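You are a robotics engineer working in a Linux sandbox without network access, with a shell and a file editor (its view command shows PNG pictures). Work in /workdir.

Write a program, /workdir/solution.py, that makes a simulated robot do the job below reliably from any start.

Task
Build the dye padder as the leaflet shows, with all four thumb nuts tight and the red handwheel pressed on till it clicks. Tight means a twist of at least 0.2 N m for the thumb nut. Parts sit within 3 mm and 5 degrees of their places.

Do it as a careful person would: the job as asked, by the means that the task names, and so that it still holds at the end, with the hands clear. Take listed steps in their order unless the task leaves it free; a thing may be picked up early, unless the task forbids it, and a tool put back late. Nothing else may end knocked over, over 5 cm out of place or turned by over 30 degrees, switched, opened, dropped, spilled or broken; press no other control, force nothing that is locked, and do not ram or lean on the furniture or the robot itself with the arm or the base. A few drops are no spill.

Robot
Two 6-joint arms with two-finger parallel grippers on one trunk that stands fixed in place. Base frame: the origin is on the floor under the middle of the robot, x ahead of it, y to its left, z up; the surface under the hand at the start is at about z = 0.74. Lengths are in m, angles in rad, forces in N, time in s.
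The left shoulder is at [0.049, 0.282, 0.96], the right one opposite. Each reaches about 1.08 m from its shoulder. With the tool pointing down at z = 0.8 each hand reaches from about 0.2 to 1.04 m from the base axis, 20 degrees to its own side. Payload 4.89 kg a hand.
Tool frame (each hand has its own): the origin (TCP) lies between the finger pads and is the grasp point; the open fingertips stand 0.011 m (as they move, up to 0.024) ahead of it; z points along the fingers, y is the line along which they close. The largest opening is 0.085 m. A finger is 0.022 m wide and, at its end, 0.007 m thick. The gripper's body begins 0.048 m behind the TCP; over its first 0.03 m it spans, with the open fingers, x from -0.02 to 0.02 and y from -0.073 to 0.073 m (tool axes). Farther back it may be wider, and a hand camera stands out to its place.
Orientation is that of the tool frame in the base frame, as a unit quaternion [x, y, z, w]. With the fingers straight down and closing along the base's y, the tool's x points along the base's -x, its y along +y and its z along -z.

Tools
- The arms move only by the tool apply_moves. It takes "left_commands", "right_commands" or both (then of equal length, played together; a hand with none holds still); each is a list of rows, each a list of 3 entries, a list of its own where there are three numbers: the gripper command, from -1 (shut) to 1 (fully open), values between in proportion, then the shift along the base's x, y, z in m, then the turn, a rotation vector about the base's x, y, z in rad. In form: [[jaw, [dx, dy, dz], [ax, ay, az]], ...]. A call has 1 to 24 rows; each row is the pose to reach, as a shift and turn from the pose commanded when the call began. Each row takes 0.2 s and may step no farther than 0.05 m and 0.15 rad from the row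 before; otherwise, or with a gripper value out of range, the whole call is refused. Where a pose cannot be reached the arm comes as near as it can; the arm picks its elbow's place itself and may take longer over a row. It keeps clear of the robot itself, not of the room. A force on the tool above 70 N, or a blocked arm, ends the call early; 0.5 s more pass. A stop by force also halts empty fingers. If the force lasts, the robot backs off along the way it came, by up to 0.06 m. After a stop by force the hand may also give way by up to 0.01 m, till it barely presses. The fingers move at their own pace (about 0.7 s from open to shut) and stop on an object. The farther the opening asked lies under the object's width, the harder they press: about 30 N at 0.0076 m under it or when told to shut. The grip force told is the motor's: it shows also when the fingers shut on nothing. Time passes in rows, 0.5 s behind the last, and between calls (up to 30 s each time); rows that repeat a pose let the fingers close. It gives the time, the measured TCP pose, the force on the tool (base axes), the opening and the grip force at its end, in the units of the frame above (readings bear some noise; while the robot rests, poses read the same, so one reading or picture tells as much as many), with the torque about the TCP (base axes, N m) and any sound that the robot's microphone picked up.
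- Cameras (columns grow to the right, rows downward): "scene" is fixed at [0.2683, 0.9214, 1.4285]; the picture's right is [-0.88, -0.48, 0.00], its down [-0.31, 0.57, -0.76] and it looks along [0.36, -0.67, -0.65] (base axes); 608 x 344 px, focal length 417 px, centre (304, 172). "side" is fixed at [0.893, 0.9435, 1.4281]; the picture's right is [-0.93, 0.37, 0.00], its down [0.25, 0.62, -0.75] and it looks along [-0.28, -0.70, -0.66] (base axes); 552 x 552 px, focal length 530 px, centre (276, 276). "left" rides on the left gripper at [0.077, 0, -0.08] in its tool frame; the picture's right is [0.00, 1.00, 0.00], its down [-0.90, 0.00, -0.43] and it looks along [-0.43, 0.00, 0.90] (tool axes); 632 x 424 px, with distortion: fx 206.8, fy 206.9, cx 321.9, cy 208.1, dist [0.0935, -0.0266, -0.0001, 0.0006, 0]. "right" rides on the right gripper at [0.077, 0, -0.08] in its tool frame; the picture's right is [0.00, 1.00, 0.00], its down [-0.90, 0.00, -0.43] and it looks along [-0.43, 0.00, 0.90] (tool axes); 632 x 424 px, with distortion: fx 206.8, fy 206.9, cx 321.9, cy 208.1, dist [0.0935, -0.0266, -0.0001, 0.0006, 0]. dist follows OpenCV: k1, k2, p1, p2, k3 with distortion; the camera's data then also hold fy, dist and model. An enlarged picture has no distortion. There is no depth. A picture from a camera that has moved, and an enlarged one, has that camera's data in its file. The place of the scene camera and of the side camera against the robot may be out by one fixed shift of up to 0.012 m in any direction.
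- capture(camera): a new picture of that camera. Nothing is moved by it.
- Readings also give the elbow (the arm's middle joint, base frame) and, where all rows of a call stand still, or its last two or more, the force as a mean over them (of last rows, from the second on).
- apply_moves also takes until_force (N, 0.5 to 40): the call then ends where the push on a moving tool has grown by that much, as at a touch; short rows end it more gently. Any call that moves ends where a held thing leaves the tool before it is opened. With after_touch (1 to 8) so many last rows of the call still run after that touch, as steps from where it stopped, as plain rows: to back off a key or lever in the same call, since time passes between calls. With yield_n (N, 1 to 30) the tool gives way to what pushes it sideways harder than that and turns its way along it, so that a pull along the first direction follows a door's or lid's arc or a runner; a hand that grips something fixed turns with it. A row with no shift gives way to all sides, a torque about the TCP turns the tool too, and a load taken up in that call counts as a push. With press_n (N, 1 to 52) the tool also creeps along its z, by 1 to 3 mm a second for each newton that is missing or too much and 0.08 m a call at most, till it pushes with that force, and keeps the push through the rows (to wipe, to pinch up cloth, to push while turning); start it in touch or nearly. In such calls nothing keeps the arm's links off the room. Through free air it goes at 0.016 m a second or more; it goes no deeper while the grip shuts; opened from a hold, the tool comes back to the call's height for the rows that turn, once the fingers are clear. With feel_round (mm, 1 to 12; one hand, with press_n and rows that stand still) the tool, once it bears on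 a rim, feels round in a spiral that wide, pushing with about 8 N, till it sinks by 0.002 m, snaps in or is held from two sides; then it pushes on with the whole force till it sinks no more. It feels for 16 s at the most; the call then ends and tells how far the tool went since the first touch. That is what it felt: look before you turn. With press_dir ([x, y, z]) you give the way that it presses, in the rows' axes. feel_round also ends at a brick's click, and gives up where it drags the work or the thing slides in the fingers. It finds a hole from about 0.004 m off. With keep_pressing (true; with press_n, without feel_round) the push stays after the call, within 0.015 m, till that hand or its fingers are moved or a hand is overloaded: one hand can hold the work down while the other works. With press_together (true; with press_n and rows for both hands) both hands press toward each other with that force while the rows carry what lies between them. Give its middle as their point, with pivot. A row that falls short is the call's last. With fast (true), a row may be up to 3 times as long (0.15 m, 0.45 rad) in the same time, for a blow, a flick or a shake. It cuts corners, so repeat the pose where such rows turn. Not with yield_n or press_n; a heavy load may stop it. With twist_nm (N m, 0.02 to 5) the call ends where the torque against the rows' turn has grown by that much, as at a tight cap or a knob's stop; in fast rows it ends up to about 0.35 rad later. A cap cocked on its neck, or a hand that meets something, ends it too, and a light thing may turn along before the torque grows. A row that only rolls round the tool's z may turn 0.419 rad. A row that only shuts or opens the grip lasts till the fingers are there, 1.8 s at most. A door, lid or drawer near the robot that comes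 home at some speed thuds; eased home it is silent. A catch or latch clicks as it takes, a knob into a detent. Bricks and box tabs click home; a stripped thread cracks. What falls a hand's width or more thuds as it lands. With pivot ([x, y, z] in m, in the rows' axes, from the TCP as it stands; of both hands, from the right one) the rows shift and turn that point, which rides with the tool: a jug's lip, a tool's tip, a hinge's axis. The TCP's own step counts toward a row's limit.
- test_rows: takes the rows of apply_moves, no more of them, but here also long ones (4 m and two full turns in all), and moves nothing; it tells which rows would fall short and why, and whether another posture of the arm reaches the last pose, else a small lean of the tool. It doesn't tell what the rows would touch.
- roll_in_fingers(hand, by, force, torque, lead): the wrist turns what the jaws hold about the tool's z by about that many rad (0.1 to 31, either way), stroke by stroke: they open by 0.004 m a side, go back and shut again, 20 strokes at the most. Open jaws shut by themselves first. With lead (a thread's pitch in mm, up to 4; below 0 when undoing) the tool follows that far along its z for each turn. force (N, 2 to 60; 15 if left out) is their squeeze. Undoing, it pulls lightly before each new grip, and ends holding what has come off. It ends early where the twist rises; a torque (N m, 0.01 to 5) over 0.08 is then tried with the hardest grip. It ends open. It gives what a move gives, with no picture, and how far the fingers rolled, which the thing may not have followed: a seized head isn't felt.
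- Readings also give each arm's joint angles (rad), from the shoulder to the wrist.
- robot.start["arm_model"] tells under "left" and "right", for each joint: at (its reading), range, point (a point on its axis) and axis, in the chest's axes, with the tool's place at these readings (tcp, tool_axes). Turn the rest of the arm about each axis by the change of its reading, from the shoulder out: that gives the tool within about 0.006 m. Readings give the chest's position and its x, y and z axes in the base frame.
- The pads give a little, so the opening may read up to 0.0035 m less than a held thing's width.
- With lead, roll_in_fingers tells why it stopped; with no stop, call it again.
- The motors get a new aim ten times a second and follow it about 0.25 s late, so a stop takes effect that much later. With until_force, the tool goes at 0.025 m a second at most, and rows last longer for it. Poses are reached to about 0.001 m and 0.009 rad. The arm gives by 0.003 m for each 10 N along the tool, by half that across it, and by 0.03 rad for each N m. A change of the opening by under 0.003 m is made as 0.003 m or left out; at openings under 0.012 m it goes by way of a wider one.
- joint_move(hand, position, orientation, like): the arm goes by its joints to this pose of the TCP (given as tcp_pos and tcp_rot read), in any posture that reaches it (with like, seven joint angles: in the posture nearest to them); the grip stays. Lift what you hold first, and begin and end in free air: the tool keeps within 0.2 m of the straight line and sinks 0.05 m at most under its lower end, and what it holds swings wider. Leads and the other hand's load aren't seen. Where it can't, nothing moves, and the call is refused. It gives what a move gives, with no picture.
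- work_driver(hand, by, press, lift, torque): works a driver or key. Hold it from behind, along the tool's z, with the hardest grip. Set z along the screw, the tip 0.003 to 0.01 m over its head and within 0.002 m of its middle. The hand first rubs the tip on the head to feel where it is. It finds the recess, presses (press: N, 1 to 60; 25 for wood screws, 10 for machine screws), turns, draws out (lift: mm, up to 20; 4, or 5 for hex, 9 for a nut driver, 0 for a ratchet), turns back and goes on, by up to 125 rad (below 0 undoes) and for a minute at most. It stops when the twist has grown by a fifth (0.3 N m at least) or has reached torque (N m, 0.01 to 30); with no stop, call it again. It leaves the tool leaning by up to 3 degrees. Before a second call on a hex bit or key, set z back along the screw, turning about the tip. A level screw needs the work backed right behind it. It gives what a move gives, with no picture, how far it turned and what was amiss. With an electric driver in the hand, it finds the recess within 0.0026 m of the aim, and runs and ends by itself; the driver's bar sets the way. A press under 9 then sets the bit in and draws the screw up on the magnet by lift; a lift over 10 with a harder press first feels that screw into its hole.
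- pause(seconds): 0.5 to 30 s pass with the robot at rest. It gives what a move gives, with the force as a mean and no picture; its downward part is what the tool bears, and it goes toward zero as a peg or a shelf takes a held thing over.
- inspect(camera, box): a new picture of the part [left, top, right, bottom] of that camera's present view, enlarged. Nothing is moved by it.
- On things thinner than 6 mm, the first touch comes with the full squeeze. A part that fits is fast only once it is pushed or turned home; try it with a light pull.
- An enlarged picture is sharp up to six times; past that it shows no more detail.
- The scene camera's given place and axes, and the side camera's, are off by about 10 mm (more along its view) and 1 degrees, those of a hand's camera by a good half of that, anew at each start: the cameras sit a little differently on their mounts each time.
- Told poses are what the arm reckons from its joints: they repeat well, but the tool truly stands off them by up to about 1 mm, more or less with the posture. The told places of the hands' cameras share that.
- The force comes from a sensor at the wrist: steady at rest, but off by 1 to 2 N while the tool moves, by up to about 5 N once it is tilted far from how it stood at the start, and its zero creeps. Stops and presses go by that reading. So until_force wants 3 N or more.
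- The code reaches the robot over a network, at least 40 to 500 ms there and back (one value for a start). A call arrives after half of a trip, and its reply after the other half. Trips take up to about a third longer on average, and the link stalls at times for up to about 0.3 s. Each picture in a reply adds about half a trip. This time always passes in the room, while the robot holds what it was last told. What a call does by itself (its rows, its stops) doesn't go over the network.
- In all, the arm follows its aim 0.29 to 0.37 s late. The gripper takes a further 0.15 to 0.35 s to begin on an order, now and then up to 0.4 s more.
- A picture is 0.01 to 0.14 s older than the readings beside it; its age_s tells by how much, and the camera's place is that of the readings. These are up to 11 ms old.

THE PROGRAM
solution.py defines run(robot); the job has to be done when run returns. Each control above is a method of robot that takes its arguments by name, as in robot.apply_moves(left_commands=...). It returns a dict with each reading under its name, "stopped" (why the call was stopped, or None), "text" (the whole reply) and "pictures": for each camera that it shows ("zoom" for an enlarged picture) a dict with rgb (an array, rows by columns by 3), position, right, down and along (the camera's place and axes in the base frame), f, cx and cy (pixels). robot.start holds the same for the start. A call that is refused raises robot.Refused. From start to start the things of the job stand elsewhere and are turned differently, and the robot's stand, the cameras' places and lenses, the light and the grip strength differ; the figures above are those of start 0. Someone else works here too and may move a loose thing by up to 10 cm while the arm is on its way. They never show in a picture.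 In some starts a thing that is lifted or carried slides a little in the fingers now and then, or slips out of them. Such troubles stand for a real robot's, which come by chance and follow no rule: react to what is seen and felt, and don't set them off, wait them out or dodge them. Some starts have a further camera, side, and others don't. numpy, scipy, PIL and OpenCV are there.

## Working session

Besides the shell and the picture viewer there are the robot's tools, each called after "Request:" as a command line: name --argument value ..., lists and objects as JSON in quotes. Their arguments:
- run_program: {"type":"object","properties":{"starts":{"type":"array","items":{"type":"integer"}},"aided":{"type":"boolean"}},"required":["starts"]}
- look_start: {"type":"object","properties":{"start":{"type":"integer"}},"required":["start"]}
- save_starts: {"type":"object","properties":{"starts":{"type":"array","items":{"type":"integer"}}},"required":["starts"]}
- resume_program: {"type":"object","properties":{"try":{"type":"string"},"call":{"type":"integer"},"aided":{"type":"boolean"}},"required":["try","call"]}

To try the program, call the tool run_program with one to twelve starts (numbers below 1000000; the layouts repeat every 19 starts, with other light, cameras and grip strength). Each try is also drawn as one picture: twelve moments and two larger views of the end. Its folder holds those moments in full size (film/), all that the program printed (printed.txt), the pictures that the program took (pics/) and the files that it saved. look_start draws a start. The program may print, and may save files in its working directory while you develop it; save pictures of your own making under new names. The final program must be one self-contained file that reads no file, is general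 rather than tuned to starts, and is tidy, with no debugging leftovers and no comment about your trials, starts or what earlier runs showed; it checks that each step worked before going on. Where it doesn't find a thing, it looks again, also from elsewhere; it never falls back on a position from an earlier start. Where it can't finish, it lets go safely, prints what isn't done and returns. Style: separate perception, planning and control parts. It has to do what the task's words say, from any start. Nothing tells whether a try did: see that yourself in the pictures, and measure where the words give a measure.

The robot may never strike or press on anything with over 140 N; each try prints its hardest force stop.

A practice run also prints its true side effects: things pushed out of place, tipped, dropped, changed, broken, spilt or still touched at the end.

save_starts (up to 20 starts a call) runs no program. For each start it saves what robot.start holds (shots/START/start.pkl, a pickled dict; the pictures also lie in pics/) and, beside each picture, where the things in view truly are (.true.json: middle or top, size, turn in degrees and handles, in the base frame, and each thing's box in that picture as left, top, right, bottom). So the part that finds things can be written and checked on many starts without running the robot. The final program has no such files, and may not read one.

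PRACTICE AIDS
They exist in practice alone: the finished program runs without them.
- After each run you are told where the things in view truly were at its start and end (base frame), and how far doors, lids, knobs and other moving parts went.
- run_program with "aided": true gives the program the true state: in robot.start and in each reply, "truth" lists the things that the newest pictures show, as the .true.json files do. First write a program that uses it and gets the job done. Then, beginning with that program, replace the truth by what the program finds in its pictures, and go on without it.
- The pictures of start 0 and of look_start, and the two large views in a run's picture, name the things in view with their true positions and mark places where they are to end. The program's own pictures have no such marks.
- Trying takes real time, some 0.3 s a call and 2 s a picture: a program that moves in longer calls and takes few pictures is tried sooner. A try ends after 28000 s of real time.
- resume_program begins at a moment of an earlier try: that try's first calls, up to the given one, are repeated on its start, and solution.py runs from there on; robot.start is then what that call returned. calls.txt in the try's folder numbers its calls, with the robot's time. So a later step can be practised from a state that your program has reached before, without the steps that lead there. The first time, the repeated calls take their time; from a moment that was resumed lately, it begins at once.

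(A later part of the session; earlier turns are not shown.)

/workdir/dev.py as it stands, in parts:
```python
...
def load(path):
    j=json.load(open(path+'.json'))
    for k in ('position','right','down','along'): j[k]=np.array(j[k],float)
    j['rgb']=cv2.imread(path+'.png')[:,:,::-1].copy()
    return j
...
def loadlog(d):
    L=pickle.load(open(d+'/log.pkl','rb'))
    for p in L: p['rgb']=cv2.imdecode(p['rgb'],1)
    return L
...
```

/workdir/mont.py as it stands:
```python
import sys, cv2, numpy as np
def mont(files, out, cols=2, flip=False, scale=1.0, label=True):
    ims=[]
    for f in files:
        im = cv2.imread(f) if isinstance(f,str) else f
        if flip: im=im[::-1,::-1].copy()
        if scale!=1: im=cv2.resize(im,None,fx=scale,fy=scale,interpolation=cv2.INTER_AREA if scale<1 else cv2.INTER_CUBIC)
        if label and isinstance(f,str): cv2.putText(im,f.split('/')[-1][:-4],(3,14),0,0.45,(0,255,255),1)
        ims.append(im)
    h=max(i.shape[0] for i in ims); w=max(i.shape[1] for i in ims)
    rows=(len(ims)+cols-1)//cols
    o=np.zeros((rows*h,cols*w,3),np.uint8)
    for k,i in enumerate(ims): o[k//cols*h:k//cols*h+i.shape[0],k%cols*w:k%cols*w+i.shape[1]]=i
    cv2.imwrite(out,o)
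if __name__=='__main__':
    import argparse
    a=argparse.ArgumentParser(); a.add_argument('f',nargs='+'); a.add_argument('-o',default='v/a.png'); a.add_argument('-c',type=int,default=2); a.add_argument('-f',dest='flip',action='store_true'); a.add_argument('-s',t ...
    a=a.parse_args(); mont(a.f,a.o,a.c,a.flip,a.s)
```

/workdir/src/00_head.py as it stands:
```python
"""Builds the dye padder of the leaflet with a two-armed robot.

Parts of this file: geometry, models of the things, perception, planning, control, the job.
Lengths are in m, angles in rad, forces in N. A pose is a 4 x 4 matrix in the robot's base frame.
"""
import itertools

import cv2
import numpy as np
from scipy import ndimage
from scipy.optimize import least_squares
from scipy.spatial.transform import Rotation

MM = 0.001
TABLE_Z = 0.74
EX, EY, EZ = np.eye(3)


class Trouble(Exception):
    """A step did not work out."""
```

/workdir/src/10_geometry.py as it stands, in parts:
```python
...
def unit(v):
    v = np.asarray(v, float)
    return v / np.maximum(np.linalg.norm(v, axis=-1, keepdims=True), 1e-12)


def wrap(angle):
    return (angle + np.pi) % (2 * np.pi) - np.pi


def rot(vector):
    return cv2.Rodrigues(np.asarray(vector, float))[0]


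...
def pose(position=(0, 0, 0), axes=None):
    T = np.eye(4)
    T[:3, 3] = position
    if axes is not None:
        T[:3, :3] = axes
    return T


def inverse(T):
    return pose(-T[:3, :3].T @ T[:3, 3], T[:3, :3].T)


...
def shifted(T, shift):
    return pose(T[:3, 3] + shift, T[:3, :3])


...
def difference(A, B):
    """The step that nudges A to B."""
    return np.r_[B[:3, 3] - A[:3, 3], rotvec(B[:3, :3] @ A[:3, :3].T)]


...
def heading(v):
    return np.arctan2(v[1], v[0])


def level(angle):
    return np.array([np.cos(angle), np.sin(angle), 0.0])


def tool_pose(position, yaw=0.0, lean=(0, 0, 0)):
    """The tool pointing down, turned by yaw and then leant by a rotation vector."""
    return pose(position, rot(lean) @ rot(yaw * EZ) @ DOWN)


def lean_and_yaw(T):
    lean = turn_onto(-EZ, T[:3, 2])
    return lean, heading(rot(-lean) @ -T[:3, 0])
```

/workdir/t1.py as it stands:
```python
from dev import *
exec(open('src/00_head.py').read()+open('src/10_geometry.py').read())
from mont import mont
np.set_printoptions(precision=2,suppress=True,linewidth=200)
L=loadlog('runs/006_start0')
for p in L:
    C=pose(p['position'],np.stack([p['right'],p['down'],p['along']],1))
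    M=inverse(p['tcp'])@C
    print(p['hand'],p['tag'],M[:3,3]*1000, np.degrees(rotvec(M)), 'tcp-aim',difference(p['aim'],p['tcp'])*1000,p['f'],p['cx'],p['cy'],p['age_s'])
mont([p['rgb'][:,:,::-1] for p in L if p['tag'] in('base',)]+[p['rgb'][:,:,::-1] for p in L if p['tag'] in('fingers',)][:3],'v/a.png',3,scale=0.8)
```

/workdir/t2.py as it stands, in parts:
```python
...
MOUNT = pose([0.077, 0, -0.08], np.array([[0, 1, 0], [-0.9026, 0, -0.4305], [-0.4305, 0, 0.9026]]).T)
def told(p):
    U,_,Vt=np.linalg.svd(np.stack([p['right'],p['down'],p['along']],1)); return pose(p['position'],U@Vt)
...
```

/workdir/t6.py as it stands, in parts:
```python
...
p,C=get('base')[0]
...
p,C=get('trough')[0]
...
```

```bash
cd /workdir && ls runs/003_start0/pics | head -50; cat t4.py t5.py t6.py; cat shots/0/pics/*scene.true.json 2>/dev/null | head -c 3500; ls shots/0 shots/0/pics
```

```text
000_left.json
000_left.png
000_right.json
000_right.png
000_scene.json
000_scene.png
000_side.json
000_side.png
002_left.json
002_left.png
003_zoom.json
003_zoom.png
004_zoom.json
004_zoom.png
005_zoom.json
005_zoom.png
006_zoom.json
006_zoom.png
007_zoom.json
007_zoom.png
008_zoom.json
008_zoom.png
009_zoom.json
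009_zoom.png
010_zoom.json
010_zoom.png
011_zoom.json
011_zoom.png
014_left.json
014_left.png
015_zoom.json
015_zoom.png
017_left.json
017_left.png
018_zoom.json
018_zoom.png
020_left.json
020_left.png
021_zoom.json
021_zoom.png
024_left.json
024_left.png
025_zoom.json
025_zoom.png
027_left.json
027_left.png
028_zoom.json
028_zoom.png
031_left.json
031_left.png
from t3 import *
cal={}; ims=[]
for s in (0,2,7):
    L=loadlog(f'runs/007_start{s}')
    for h in ('left','right'):
        F=[feats(p) for p in L if p['tag']=='cal' and p['hand']==h]; n=len(F)
        M={(i,j):matches(F[i],F[j]) for i in range(n) for j in range(i+1,n)}
        for flex,sz in ((False,0.001),(True,0.01),(True,0.001)):
            x,k,N,med=solve2(F,M,flex,sz)
            print(s,h,x[:3]*1000,np.degrees(x[3:6]),k,N,'%.3f z%.2f'%(med,x[6]*1000), (abs(x[7:].reshape(-1,6)).max(0)*1000) if flex else '')
        cal[s,h]=x[:6]
        ims.append(padview([p for p in L if p['tag']=='fingers' and p['hand']==h][0],pose(x[:3],rot(x[3:6]))))
    a=[p for p in L if p['tag']=='z1'][0]; b=[p for p in L if p['tag']=='z6'][0]
    k=a['f']/b['f']; A=np.array([[k,0,a['cx']-.5-k*(b['cx']-.5)],[0,k,a['cy']-.5-k*(b['cy']-.5)]])
    g=lambda p: cv2.cvtColor(p['rgb'],cv2.COLOR_RGB2GRAY).astype(np.float32)
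    w=cv2.warpAffine(g(a),A,(632,421),flags=cv2.INTER_CUBIC|cv2.WARP_INVERSE_MAP)
    hp=lambda x: cv2.GaussianBlur(x,(0,0),5)-cv2.GaussianBlur(x,(0,0),20)
    r,W=cv2.findTransformECC(hp(w),hp(g(b)),np.eye(2,3,dtype=np.float32),cv2.MOTION_TRANSLATION); print('shift in z1 px',W[:,2]*k,r,a['f'],b['f'])
pickle.dump(cal,open('cal007.pkl','wb'))
mont(ims,'v/a.png',6,scale=2)
L=loadlog('runs/007_start0')
mont([p['rgb'][:,:,::-1] for p in L if p['tag']=='gripper'],'v/b.png',3)
from t3 import *
cal=pickle.load(open('cal007.pkl','rb'))
L=[p for p in loadlog('runs/007_start2') if p['tag']=='gripper']
ims=[]
for k,p in enumerate(L):
    C=campose(p,cal[2,'left']); T=p['other']; print(p['otherw'],apply(inverse(T),C[:3,3]))
    if k==0: ims.append(rect(p,C,T[:3,3],T[:3,0],T[:3,2],(-.07,.11),(-.2,.035),.0003,gamma=.6))
    elif k in(1,2,3,5): ims.append(rect(p,C,T[:3,3]+T[:3,0]*(-.011 if k<5 else .011),T[:3,1],T[:3,2],(-.08,.08),(-.2,.035),.0003,gamma=.6))
mont(ims[:3],'v/a.png',3)
ims=[]
for k,p in enumerate(L):
    C=campose(p,cal[2,'left']); T=p['other']
    if k==0: ims.append(rect(p,C,T[:3,3]+T[:3,1]*.05,T[:3,0],T[:3,2],(-.03,.03),(-.08,.03),.00016,gamma=.6,grid=.005))
    elif k in(1,3,4): ims.append(rect(p,C,T[:3,3]+T[:3,0]*(-.011),T[:3,1],T[:3,2],(0-.005,.07),(-.08,.03),.00016,gamma=.6,grid=.005))
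mont(ims,'v/b.png',4)
from t3 import *
cal=pickle.load(open('cal007.pkl','rb'))
s=2
L=loadlog(f'runs/007_start{s}')
def get(tag): return [(p,campose(p,cal[s,p['hand']])) for p in L if p['tag']==tag]
mont([p['rgb'][:,:,::-1] for p in loadlog(f'runs/007_start0') if p['tag'] in('part','wheel')],'v/c.png',4,scale=.75)
ims=[]
ex,ey=level(np.radians(127)),level(np.radians(217))
p,C=get('base')[0]
ims.append(rect(p,C,[0.586,0.287,0.7505],ex,-ey,(-.11,.11),(-.085,.085),.00025,gamma=.8))
ex,ey=level(np.radians(181)),level(np.radians(271))
p,C=get('trough')[0]
ims.append(rect(p,C,[0.778,0.677,0.7725],ex,-ey,(-.08,.08),(-.065,.065),.0002,gamma=1.3))
mont(ims,'v/a.png',2)
p,C=get('roller')[0]
ims=[rect(p,C,[0.639,0.589,0.770],EY,EX,(-.115,.115),(-.095,.025),.00015)]
mont(ims,'v/b.png',1)
{"time_s": 0.0, "things": [{"name": "padder base", "centre": [0.585, 0.237, 0.81], "size": [0.206, 0.155, 0.14], "yaw": 58.0, "tilt": 0, "foot_top_z": [0.74, 0.88], "box": [267, 121, 374, 217]}, {"name": "dye trough", "centre": [0.829, 0.609, 0.759], "size": [0.146, 0.116, 0.024], "yaw": 177.0, "tilt": 5, "foot_top_z": [0.74, 0.778], "box": [78, 213, 175, 286]}, {"name": "dip bar", "centre": [0.746, 0.461, 0.754], "size": [0.012, 0.012, 0.136], "yaw": 90.0, "tilt": 90, "foot_top_z": [0.747, 0.76], "box": [182, 202, 235, 229]}, {"name": "bottom bearing block", "centre": [0.791, 0.095, 0.75], "size": [0.02, 0.08, 0.036], "yaw": -91.0, "tilt": 90, "foot_top_z": [0.74, 0.76], "box": [261, 117, 292, 136]}, {"name": "bottom bearing block", "centre": [0.666, -0.198, 0.766], "size": [0.02, 0.08, 0.036], "yaw": -144.0, "tilt": 0, "foot_top_z": [0.748, 0.784], "box": [353, 75, 366, 98]}, {"name": "double bearing block", "centre": [0.755, -0.04, 0.768], "size": [0.02, 0.08, 0.04], "yaw": -113.0, "tilt": 0, "foot_top_z":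 [0.748, 0.788], "box": [300, 89, 322, 114]}, {"name": "double bearing block", "centre": [0.768, -0.089, 0.768], "size": [0.02, 0.08, 0.04], "yaw": -90.0, "tilt": 0, "foot_top_z": [0.748, 0.788], "box": [301, 83, 327, 103]}, {"name": "cap bearing block", "centre": [0.768, -0.139, 0.757], "size": [0.02, 0.08, 0.018], "yaw": -90.0, "tilt": 0, "foot_top_z": [0.748, 0.766], "box": [310, 82, 324, 88]}, {"name": "cap bearing block", "centre": [0.768, -0.189, 0.757], "size": [0.02, 0.08, 0.018], "yaw": -90.0, "tilt": 0, "foot_top_z": [0.748, 0.766], "box": [316, 77, 341, 89]}, {"name": "black roller", "centre": [0.638, 0.54, 0.77], "size": [0.04, 0.04, 0.215], "yaw": -180.0, "tilt": 90, "foot_top_z": [0.747, 0.793], "box": [186, 217, 257, 300]}, {"name": "orange roller", "centre": [0.571, 0.55, 0.77], "size": [0.04, 0.04, 0.194], "yaw": -180.0, "tilt": 90, "foot_top_z": [0.747, 0.793], "box": [217, 236, 280, 316]}, {"name": "spring buffer", "centre": [0.723, 0.061, 0.758], "size": [0.018, 0.018, 0.02], "yaw": 73.0, "tilt": 0, "foot_top_z": [0.748, 0.768], "box": [301, 120, 307, 129]}, {"name": "spring buffer", "centre": [0.558, 0.06, 0.758], "size": [0.018, 0.018, 0.02], "yaw": 127.0, "tilt": 0, "foot_top_z": [0.748, 0.768], "box": [355, 136, 363, 146]}, {"name": "spring buffer", "centre": [0.627, 0.049, 0.758], "size": [0.018, 0.018, 0.02], "yaw": -85.0, "tilt": 0, "foot_top_z": [0.748, 0.768], "box": [334, 127, 340, 137]}, {"name": "spring buffer", "centre": [0.78, 0.009, 0.758], "size": [0.018, 0.018, 0.02], "yaw": -158.0, "tilt": 0, "foot_top_z": [0.748, 0.768], "box": [292, 106, 298, 115]}, {"name": "thumb nut", "centre": [0.552, -0.036, 0.755], "size": [0.026, 0.026, 0.014], "yaw": 74.0, "tilt": 0, "foot_top_z": [0.748, 0.762], "box": [369, 120, 379, 128]}]}shots/0:
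pics
start.pkl

shots/0/pics:
000_left.json
000_left.png
000_left.true.json
000_right.json
000_right.png
000_right.true.json
000_scene.json
000_scene.png
000_scene.true.json
000_side.json
000_side.png
000_side.true.json
```

View /workdir/v/scenes0.png

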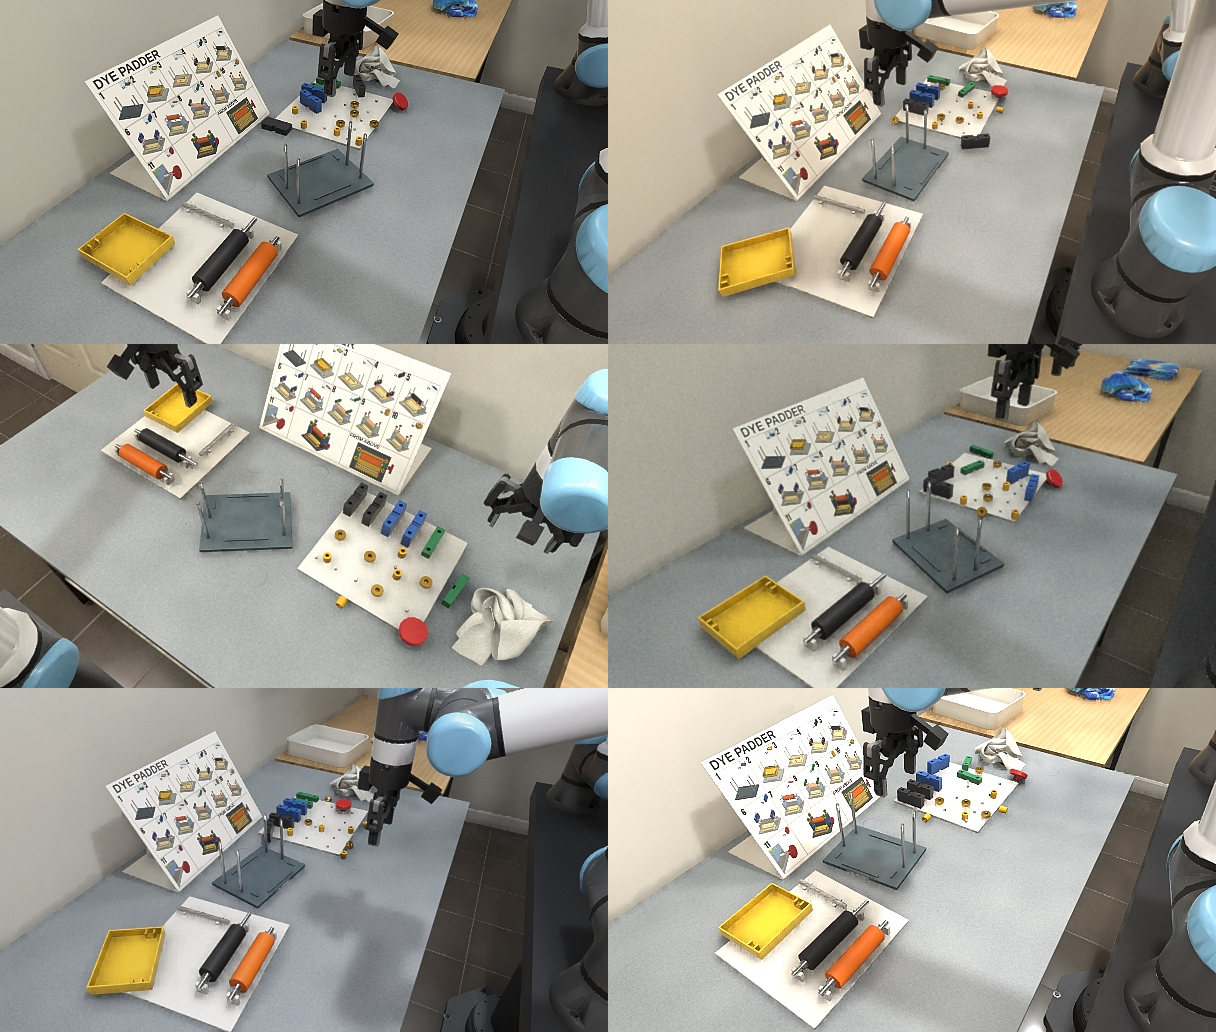

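```bash
cd /workdir && python3 mont.py runs/003_start0/pics/00{3,4,5,6,7,8,9}_zoom.png runs/003_start0/pics/01{0,1}_zoom.png -o v/a.png -c 3 -s 0.8 && python3 t6.py >/dev/null; python3 mont.py runs/003_start0/pics/00{3,4,5,6,7,8,9}_zoom.png runs/003_start0/pics/01{0,1}_zoom.png -o v/d.png -c 3 -s 0.8
```

```text
(no output)
```

View /workdir/v/d.png

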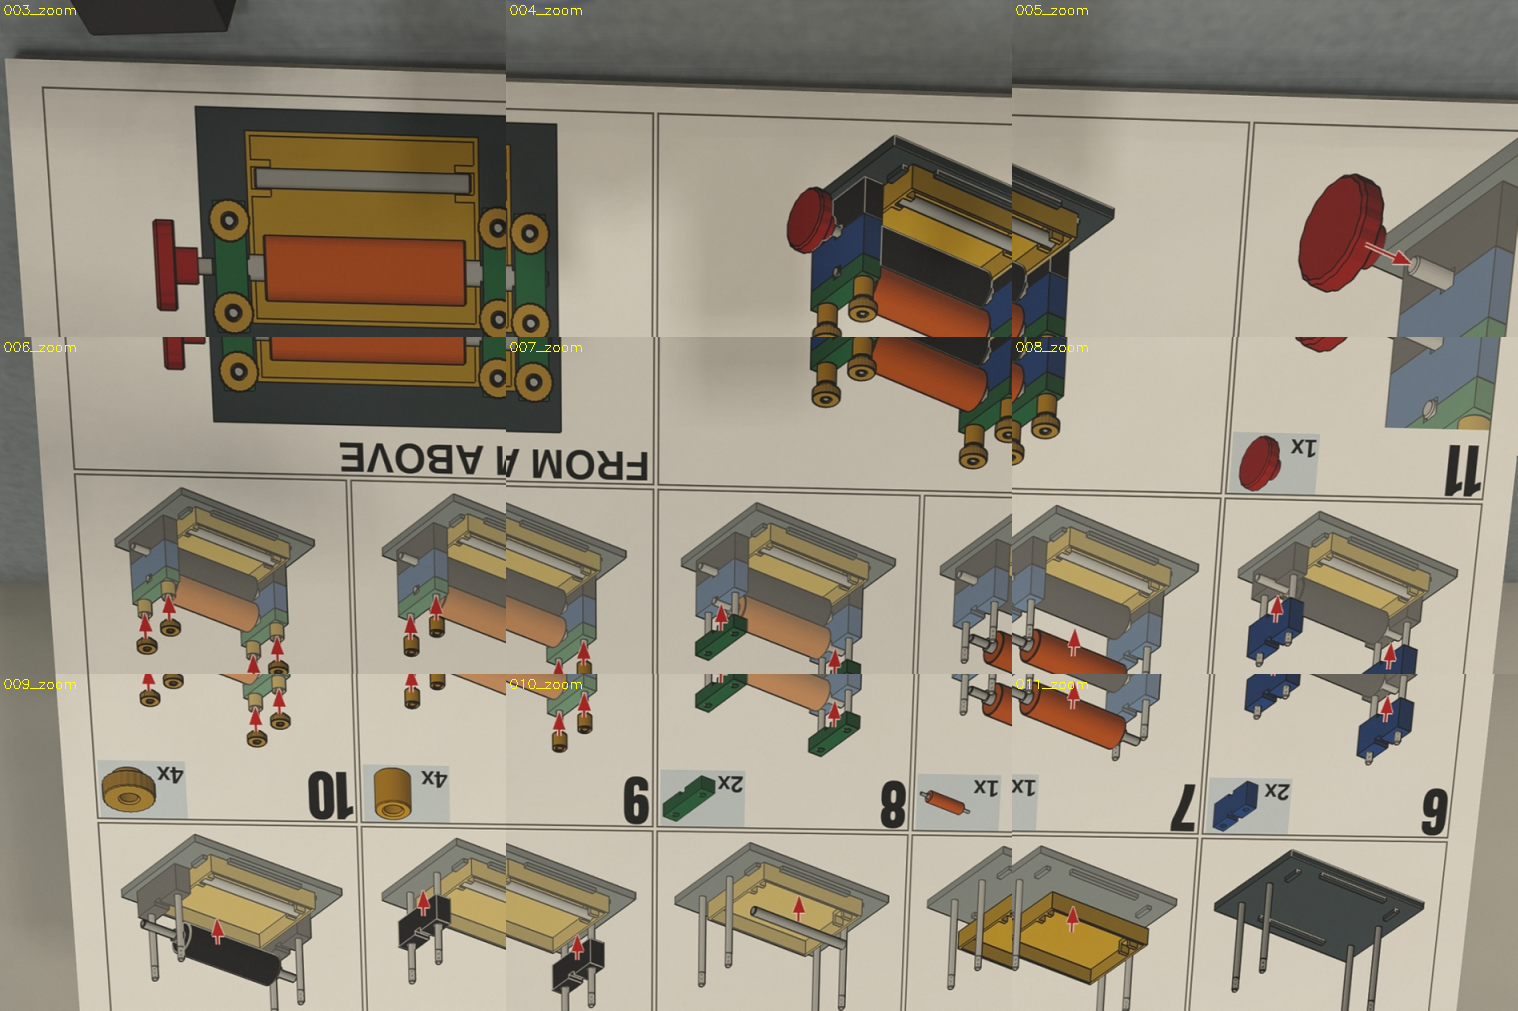

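View /workdir/v/c.png

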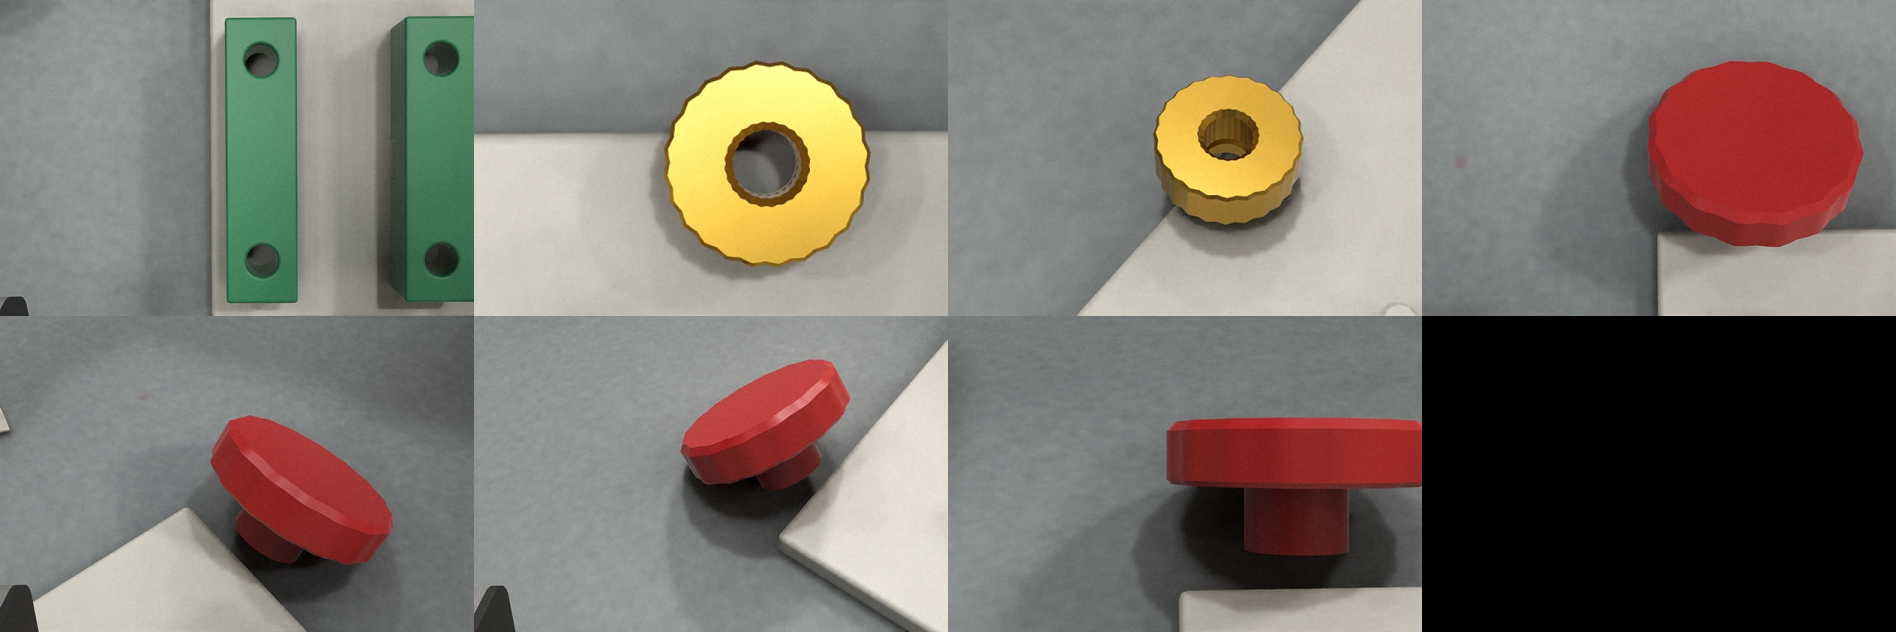

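```bash
cd /workdir && cat > t7.py <<'EOF'
from t2 import *
for s in (0,2,7):
    L=loadlog(f'runs/007_start{s}')
    for h in ('left','right'):
        P=[p for p in L if p['hand']==h]
        d=np.array([difference(p['tcp'],told(p)@inverse(MOUNT)) for p in P])*1000
        e=np.array([difference(p['aim'],told(p)@inverse(MOUNT)) for p in P[:10]])*1000
        print(s,h,'cam-tcp mean',d.mean(0),'sd',d.std(0),'| cam-aim',e.mean(0),e.std(0))
import pickle
st=pickle.load(open('shots/3/start.pkl','rb'))
print([k for k in st]); print(st['arm_model']['left'] if isinstance(st['arm_model'],dict) else '')
for s in range(19):
    st=pickle.load(open(f'shots/{s}/start.pkl','rb')); print(s,st['left_tcp_pos'],st['right_tcp_pos'],st['chest position'],list(st['pictures']),round(st['pictures']['left']['f']),round(st['pictures']['right']['f']),st['pictures']['left']['rgb'].shape)
EOF
python3 t7.py
```

```text
0 left cam-tcp mean [-0.57  0.58  0.43  0.88 -0.55 -0.26] sd [0.19 0.18 0.15 0.55 0.65 1.05] | cam-aim [-0.47  0.46  0.45  0.33  1.14 -3.21] [0.24 0.18 0.27 1.65 0.91 1.58]
0 right cam-tcp mean [-0.35 -0.1  -0.55  0.66 -0.13 -0.78] sd [0.17 0.21 0.18 1.05 0.77 0.77] | cam-aim [-0.52 -0.5  -0.47 -0.25 -0.79 -1.9 ] [0.25 0.16 0.29 1.87 1.32 1.36]
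2 left cam-tcp mean [ 0.51 -0.66  0.49 -0.43 -0.18  0.19] sd [0.16 0.19 0.2  0.73 0.7  1.94] | cam-aim [ 0.32 -0.87  0.49 -0.77  0.19 -1.42] [0.32 0.1  0.42 1.34 2.21 2.63]
2 right cam-tcp mean [ 0.61  0.22 -0.65 -0.79  0.01 -0.74] sd [0.13 0.18 0.18 0.72 0.94 1.11] | cam-aim [ 0.64  0.27 -0.43 -0.68 -1.5  -1.41] [0.44 0.31 0.25 1.36 1.83 2.13]
7 left cam-tcp mean [-0.85 -0.03  0.68 -0.39 -0.27 -0.21] sd [0.25 0.16 0.28 0.89 1.08 0.88] | cam-aim [-0.7  -0.11  0.69 -0.2  -1.63  0.51] [0.33 0.21 0.27 1.14 1.57 2.51]
7 right cam-tcp mean [-0.18 -0.69 -0.74 -0.46 -1.08 -0.47] sd [0.09 0.12 0.18 0.79 0.85 0.89] | cam-aim [ 0.11 -0.57 -0.64 -0.75 -3.31 -1.35] [0.18 0.23 0.13 1.05 2.42 1.8 ]
['stopped', 'text', 't', 'left_tcp_pos', 'left_tcp_rot', 'left_ft_force', 'left_moment', 'left_gripper_width', 'left_grasp_force', 'left_joint angles', 'left_elbow', 'right_tcp_pos', 'right_tcp_rot', 'right_ft_force', 'right_moment', 'right_gripper_width', 'right_grasp_force', 'right_joint angles', 'right_elbow', 'chest position', 'chest axes', 'pictures', 'arm_model']
{'at': [0.15062, -0.0096, 0.0, 1.72962, 1.72002, 1.57062, 0.15027], 'range': [[-2.96706, 2.96706], [-1.65806, 1.95477], [0.0, 0.0], [0.03491, 2.86234], [-1.15192, 4.76475], [-2.96706, 2.96706], [-3.05433, 3.05433]], 'point': [[0.06, 0.42, 0.0], [0.0393, 0.2836, 0.0], [0.0393, 0.2836, 0.0], [0.0549, 0.4137, 0.425], [0.4382, 0.3555, 0.3667], [0.4191, 0.23, 0.3667], [0.518, 0.2149, 0.2667]], 'axis': [[0.0, 0.0, -1.0], [0.1501, 0.9887, 0.0], [0.0, 0.0, 0.0], [0.1501, 0.9887, 0.0], [-0.1501, -0.9887, 0.0], [0.9887, -0.1501, 0.0001], [0.0, 0.0002, 1.0]], 'slides': [False, False, False, False, False, False, False], 'tcp': [0.518, 0.2149, 0.1247], 'tool_axes': [[-1.0, 0.0003, 0.0], [0.0003, 1.0, -0.0002], [0.0, -0.0002, -1.0]]}
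0 [0.5456, 0.2466, 1.0296] [0.6837, -0.319, 1.0153] [-0.0, -0.0, 0.9601] ['scene', 'right', 'left', 'side'] 207 207 (424, 632, 3)
1 [0.6079, 0.3355, 1.0404] [0.6677, -0.2045, 1.0499] [-0.0001, 0.0, 0.9599] ['scene', 'right', 'left', 'side'] 207 207 (424, 632, 3)
2 [0.5736, 0.4106, 1.0742] [0.6982, -0.2261, 0.9936] [-0.0, 0.0001, 0.9601] ['scene', 'right', 'left', 'side'] 207 207 (424, 632, 3)
3 [0.5181, 0.2149, 1.0845] [0.5465, -0.1254, 1.0756] [0.0003, -0.0001, 0.96] ['scene', 'right', 'left', 'side'] 207 207 (424, 632, 3)
4 [0.5035, 0.3214, 0.9873] [0.5472, -0.1226, 1.0784] [0.0001, 0.0001, 0.9598] ['scene', 'right', 'left', 'side'] 207 207 (424, 632, 3)
5 [0.6103, 0.39, 1.0273] [0.5355, -0.1651, 1.0502] [0.0, -0.0001, 0.96] ['scene', 'right', 'left', 'side'] 207 207 (424, 632, 3)
6 [0.6826, 0.3451, 1.0394] [0.6126, -0.1977, 0.9907] [-0.0001, 0.0001, 0.9601] ['scene', 'right', 'left', 'side'] 207 207 (424, 632, 3)
7 [0.5732, 0.2915, 1.0253] [0.6435, -0.2364, 1.0016] [-0.0001, -0.0, 0.96] ['scene', 'right', 'left', 'side'] 207 207 (424, 632, 3)
8 [0.5995, 0.3355, 1.0869] [0.5701, -0.2012, 1.0766] [0.0, 0.0, 0.9599] ['scene', 'right', 'left', 'side'] 207 207 (424, 632, 3)
9 [0.5063, 0.2407, 1.0845] [0.6541, -0.2553, 1.0089] [0.0001, -0.0001, 0.9599] ['scene', 'right', 'left', 'side'] 207 207 (424, 632, 3)
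10 [0.5598, 0.3741, 1.074] [0.6181, -0.2196, 1.0768] [0.0001, 0.0001, 0.96] ['scene', 'right', 'left', 'side'] 207 207 (424, 632, 3)
11 [0.6853, 0.3215, 0.9981] [0.5302, -0.1818, 1.022] [0.0, -0.0003, 0.96] ['scene', 'right', 'left', 'side'] 207 207 (424, 632, 3)
12 [0.6713, 0.4382, 1.0068] [0.53, -0.1825, 1.0639] [0.0001, -0.0, 0.9598] ['scene', 'right', 'left', 'side'] 207 207 (424, 632, 3)
13 [0.6563, 0.3829, 1.0001] [0.631, -0.1534, 1.0602] [-0.0002, 0.0001, 0.96] ['scene', 'right', 'left', 'side'] 207 207 (424, 632, 3)
14 [0.6105, 0.3102, 1.0711] [0.5965, -0.2034, 1.0435] [0.0001, 0.0001, 0.9598] ['scene', 'right', 'left', 'side'] 207 207 (424, 632, 3)
15 [0.6721, 0.4421, 0.9979] [0.6571, -0.1645, 1.0205] [0.0, -0.0, 0.9601] ['scene', 'right', 'left', 'side'] 207 207 (424, 632, 3)
16 [0.5309, 0.1794, 0.9919] [0.5414, -0.3328, 0.9909] [-0.0, -0.0001, 0.9601] ['scene', 'right', 'left', 'side'] 207 207 (424, 632, 3)
17 [0.5129, 0.2252, 1.0103] [0.678, -0.3519, 1.0127] [-0.0001, 0.0002, 0.96] ['scene', 'right', 'left', 'side'] 207 207 (424, 632, 3)
18 [0.5348, 0.1676, 1.0487] [0.7087, -0.2973, 1.0249] [0.0001, 0.0, 0.96] ['scene', 'right', 'left', 'side'] 207 207 (424, 632, 3)
```

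```bash
cd /workdir && df -h /workdir | tail -1; cat > t7.py <<'EOF'
from t2 import *
L=loadlog(f'runs/007_start0')
st=pickle.load(open('shots/0/start.pkl','rb')); print({k:v for k,v in st['pictures']['left'].items() if k!='rgb'})
for p in [L[0]]+L[16:19]+L[28:34]+L[-4:]:
    b=p['box']; s=p['f']/206.8
    print(p['tag'],np.round(b,1),p['rgb'].shape,'f %.1f cx %.1f cy %.1f'%(p['f'],p['cx'],p['cy']),'ideal box',np.round([321.9-p['cx']/s,208.1-p['cy']/s,321.9+(632-p['cx'])/s,208.1+(p['rgb'].shape[0]-p['cy'])/s],1),[k for k in p if k not in('rgb',)] if p is L[0] else '')
EOF
python3 t7.py; head -12 runs/007_start0/calls.txt; ls runs/007_start0/pics | head -14
```

```text
/dev/vda        252G  1.8G   80G   3% /
{'position': array([0.47, 0.25, 1.11]), 'right': array([-0.,  1.,  0.]), 'down': array([0.9 , 0.  , 0.43]), 'along': array([ 0.43,  0.  , -0.9 ]), 'f': 206.8, 'cx': 321.9, 'cy': 208.1, 'fy': 206.9, 'dist': array([ 0.09, -0.03, -0.  ,  0.  ,  0.  ]), 'model': 'radial', 'age_s': 0.03}
cal [166  50 476 258] (421, 632, 3) f 433.1 cx 318.0 cy 317.3 ideal box [170.1  56.6 471.8 257.6] ['position', 'right', 'down', 'along', 'f', 'cx', 'cy', 'age_s', 'tcp', 'aim', 'hand', 'width', 'tag', 'box', 'q']
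z1 [  0   0 632 424] (421, 632, 3) f 206.0 cx 328.7 cy 204.5 ideal box [ -8.1   2.8 626.4 425.4] 
z6 [270 120 375 190] (421, 632, 3) f 1253.5 cx 312.5 cy 527.8 ideal box [270.3 121.  374.6 190.5] 
fingers [200 200 444 364] (421, 632, 3) f 550.5 cx 316.0 cy 22.1 ideal box [203.2 199.8 440.6 358. ] 
trough [230.7 121.2 396.9 273.8] (421, 632, 3) f 578.1 cx 337.8 cy 239.2 ideal box [201.1 122.5 427.1 273.1] 
roller [224.3 181.2 421.9 235.6] (421, 632, 3) f 674.1 cx 312.4 cy 209.6 ideal box [226.1 143.8 419.9 273. ] 
base [246.9 132.4 398.6 283.6] (421, 632, 3) f 583.2 cx 313.7 cy 210.8 ideal box [210.7 133.4 434.8 282.6] 
base [241.3 136.3 427.5 303.8] (421, 632, 3) f 528.3 cx 285.7 cy 181.4 ideal box [210.1 137.1 457.5 301.9] 
base [217.5 135.3 404.4 304. ] (421, 632, 3) f 524.5 cx 342.6 cy 182.4 ideal box [186.8 136.2 436.  302.2] 
part [269.7 156.4 375.  261.3] (421, 632, 3) f 835.6 cx 314.1 cy 207.6 ideal box [244.2 156.7 400.6 260.9] 
wheel [275.1 161.9 368.1 254.9] (421, 632, 3) f 940.8 cx 317.3 cy 209.2 ideal box [252.2 162.1 391.1 254.7] 
wheel [258.5 163.  387.3 271.1] (421, 632, 3) f 811.6 cx 312.2 cy 176.1 ideal box [242.3 163.2 403.4 270.5] 
wheel [257.4 163.5 385.2 270.7] (421, 632, 3) f 818.2 cx 318.5 cy 175.5 ideal box [241.4 163.7 401.1 270.2] 
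wheel [269.  175.4 377.2 249.3] (421, 632, 3) f 1182.5 cx 309.3 cy 186.5 ideal box [267.8 175.5 378.3 249.1] 
1 2.0 s apply_moves
2 2.2 s inspect
3 2.4 s inspect
4 4.2 s apply_moves
5 4.4 s inspect
6 4.6 s inspect
7 6.6 s apply_moves
8 6.7 s inspect
9 7.0 s inspect
10 9.9 s apply_moves
11 10.1 s inspect
12 10.3 s inspect
000_left.json
000_left.png
000_right.json
000_right.png
000_scene.json
000_scene.png
000_side.json
000_side.png
002_zoom.json
002_zoom.png
003_zoom.json
003_zoom.png
005_zoom.json
005_zoom.png
```

```bash
cd /workdir && mkdir -p old && mv t1.py t4.py t5.py t6.py t7.py old/ && cat > exp/e3.py <<'EOF'
import pickle, time
SIDES = {"left": 1, "right": -1}
MOUNT = pose([0.077, 0, -0.08], np.array([[0, 1, 0], [-0.9026, 0, -0.4305], [-0.4305, 0, 0.9026]]).T)
def arm_state(name, T):
    side = SIDES[name]; base = np.array([0.06, 0.42 * side, 0.96])
    z = T[:3, 2]; p5 = T[:3, 3] - 0.242 * z; d = p5 - base
    h = heading(d) + side * np.arcsin(min(1, 0.134 / np.hypot(d[0], d[1])))
    e, n = level(h), level(h + np.pi / 2)
    w = unit(np.cross(z, n)); p4 = p5 - 0.1 * w
    span = np.hypot((p4 - base) @ e, p4[2] - base[2])
    roll = np.arctan2(np.cross(w, -T[:3, 0]) @ -z, w @ -T[:3, 0])
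    return span, roll, h
LOG = []
class Hand:
    def __init__(s, robot, name):
        s.robot, s.name = robot, name; s.take(robot.start); s.aim = s.tcp.copy(); s.jaw = 1
    def take(s, r):
        s.r = r
        s.tcp = pose(r[s.name + '_tcp_pos'], Rotation.from_quat(r[s.name + '_tcp_rot']).as_matrix())
        s.width = r[s.name + '_gripper_width']
    def play(s, poses, **k):
        for i in range(0, len(poses), 24):
            part = poses[i:i + 24]
            rows = [[float(s.jaw), d[:3].tolist(), d[3:].tolist()] for d in (difference(s.aim, P) for P in part)]
            r = s.robot.apply_moves(**{s.name + '_commands': rows}, **k); s.take(r)
            if r['stopped']:
                print(r['stopped']); s.aim = s.tcp.copy(); return r
            s.aim = part[-1]
        if np.linalg.norm(s.aim[:3, 3] - s.tcp[:3, 3]) > 0.003: print('short', s.aim[:3, 3], s.tcp[:3, 3])
        return r
    def path(s, A, B, step=0.045, turn=0.14):
        (la, ya), (lb, yb) = lean_and_yaw(A), lean_and_yaw(B)
        ha, hb = arm_state(s.name, A)[2], arm_state(s.name, B)[2]
        ya = ha + wrap(ya - ha); yb = hb + wrap(yb - hb)
        n = int(np.ceil(max(np.linalg.norm(B[:3, 3] - A[:3, 3]) / step, (abs(yb - ya) + np.linalg.norm(lb - la)) / turn, 1)))
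        return [tool_pose(A[:3, 3] + t * (B[:3, 3] - A[:3, 3]), ya + t * (yb - ya), la + t * (lb - la)) for t in np.arange(1, n + 1) / n]
    def go(s, B): return s.play(s.path(s.aim, B) + [B])
    def snap(s, box, tag):
        p = dict(s.robot.inspect(camera=s.name, box=box)['pictures']['zoom'])
        p.update(hand=s.name, width=s.width, tag=tag, aim=s.aim.copy()); p['rgb'] = cv2.imencode('.png', p['rgb'])[1]; LOG.append(p)
def viewpose(target, dist, yaw, off=0.0):
    T = tool_pose([0, 0, 0], yaw) @ pose(axes=rot(off * EY)); C = T @ MOUNT
    return shifted(T, np.array(target) - dist * C[:3, 2] - C[:3, 3])
def run(robot):
    H = [Hand(robot, 'left'), Hand(robot, 'right')]
    park = {h.name: tool_pose([0.32, 0.62 * SIDES[h.name], 1.08], 0.5 * SIDES[h.name]) for h in H}
    for h in H: h.go(park[h.name])
    views = [((0.0, 0.06), 0, .32, 0.43), ((0.0, -0.06), 0.0, .32, 0.43), ((0.03, 0.0), 0, .29, 0.0), ((0.0, 0.05), 1.2, .3, 0.0), ((0.0,-0.03), 1.5, .27, 0.7), ((0.0, 0.0), 0.0, .30, 0.85), ((0.0, 0.04), -1.4, .27, 0.5), ((0.0, -0.05), -1.4, .3, 0.0)]
    for h in H:
        s = SIDES[h.name]
        for (dx, dy), yaw, d, off in views:
            h.go(viewpose([0.44 + dx, 0.08 + s * (0.3 + dy), 0.74], d, s * yaw, off)); h.snap([166, 50, 476, 258], 'cal')
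        ys = np.arange(0.17, 0.75, 0.08) if s > 0 else np.arange(0.09, -0.42, -0.08)
        for x, Y in ((0.42, ys[::-1]), (0.66, ys)):
            for y in Y:
                h.go(tool_pose([x + 0.077, y, 1.06])); h.snap([148, 0, 496, 232], 'survey')
        h.go(park[h.name])
    pickle.dump(LOG, open('log.pkl', 'wb'))
EOF
cat src/00_head.py src/10_geometry.py exp/e3.py > solution.py
```

```text
(no output)
```

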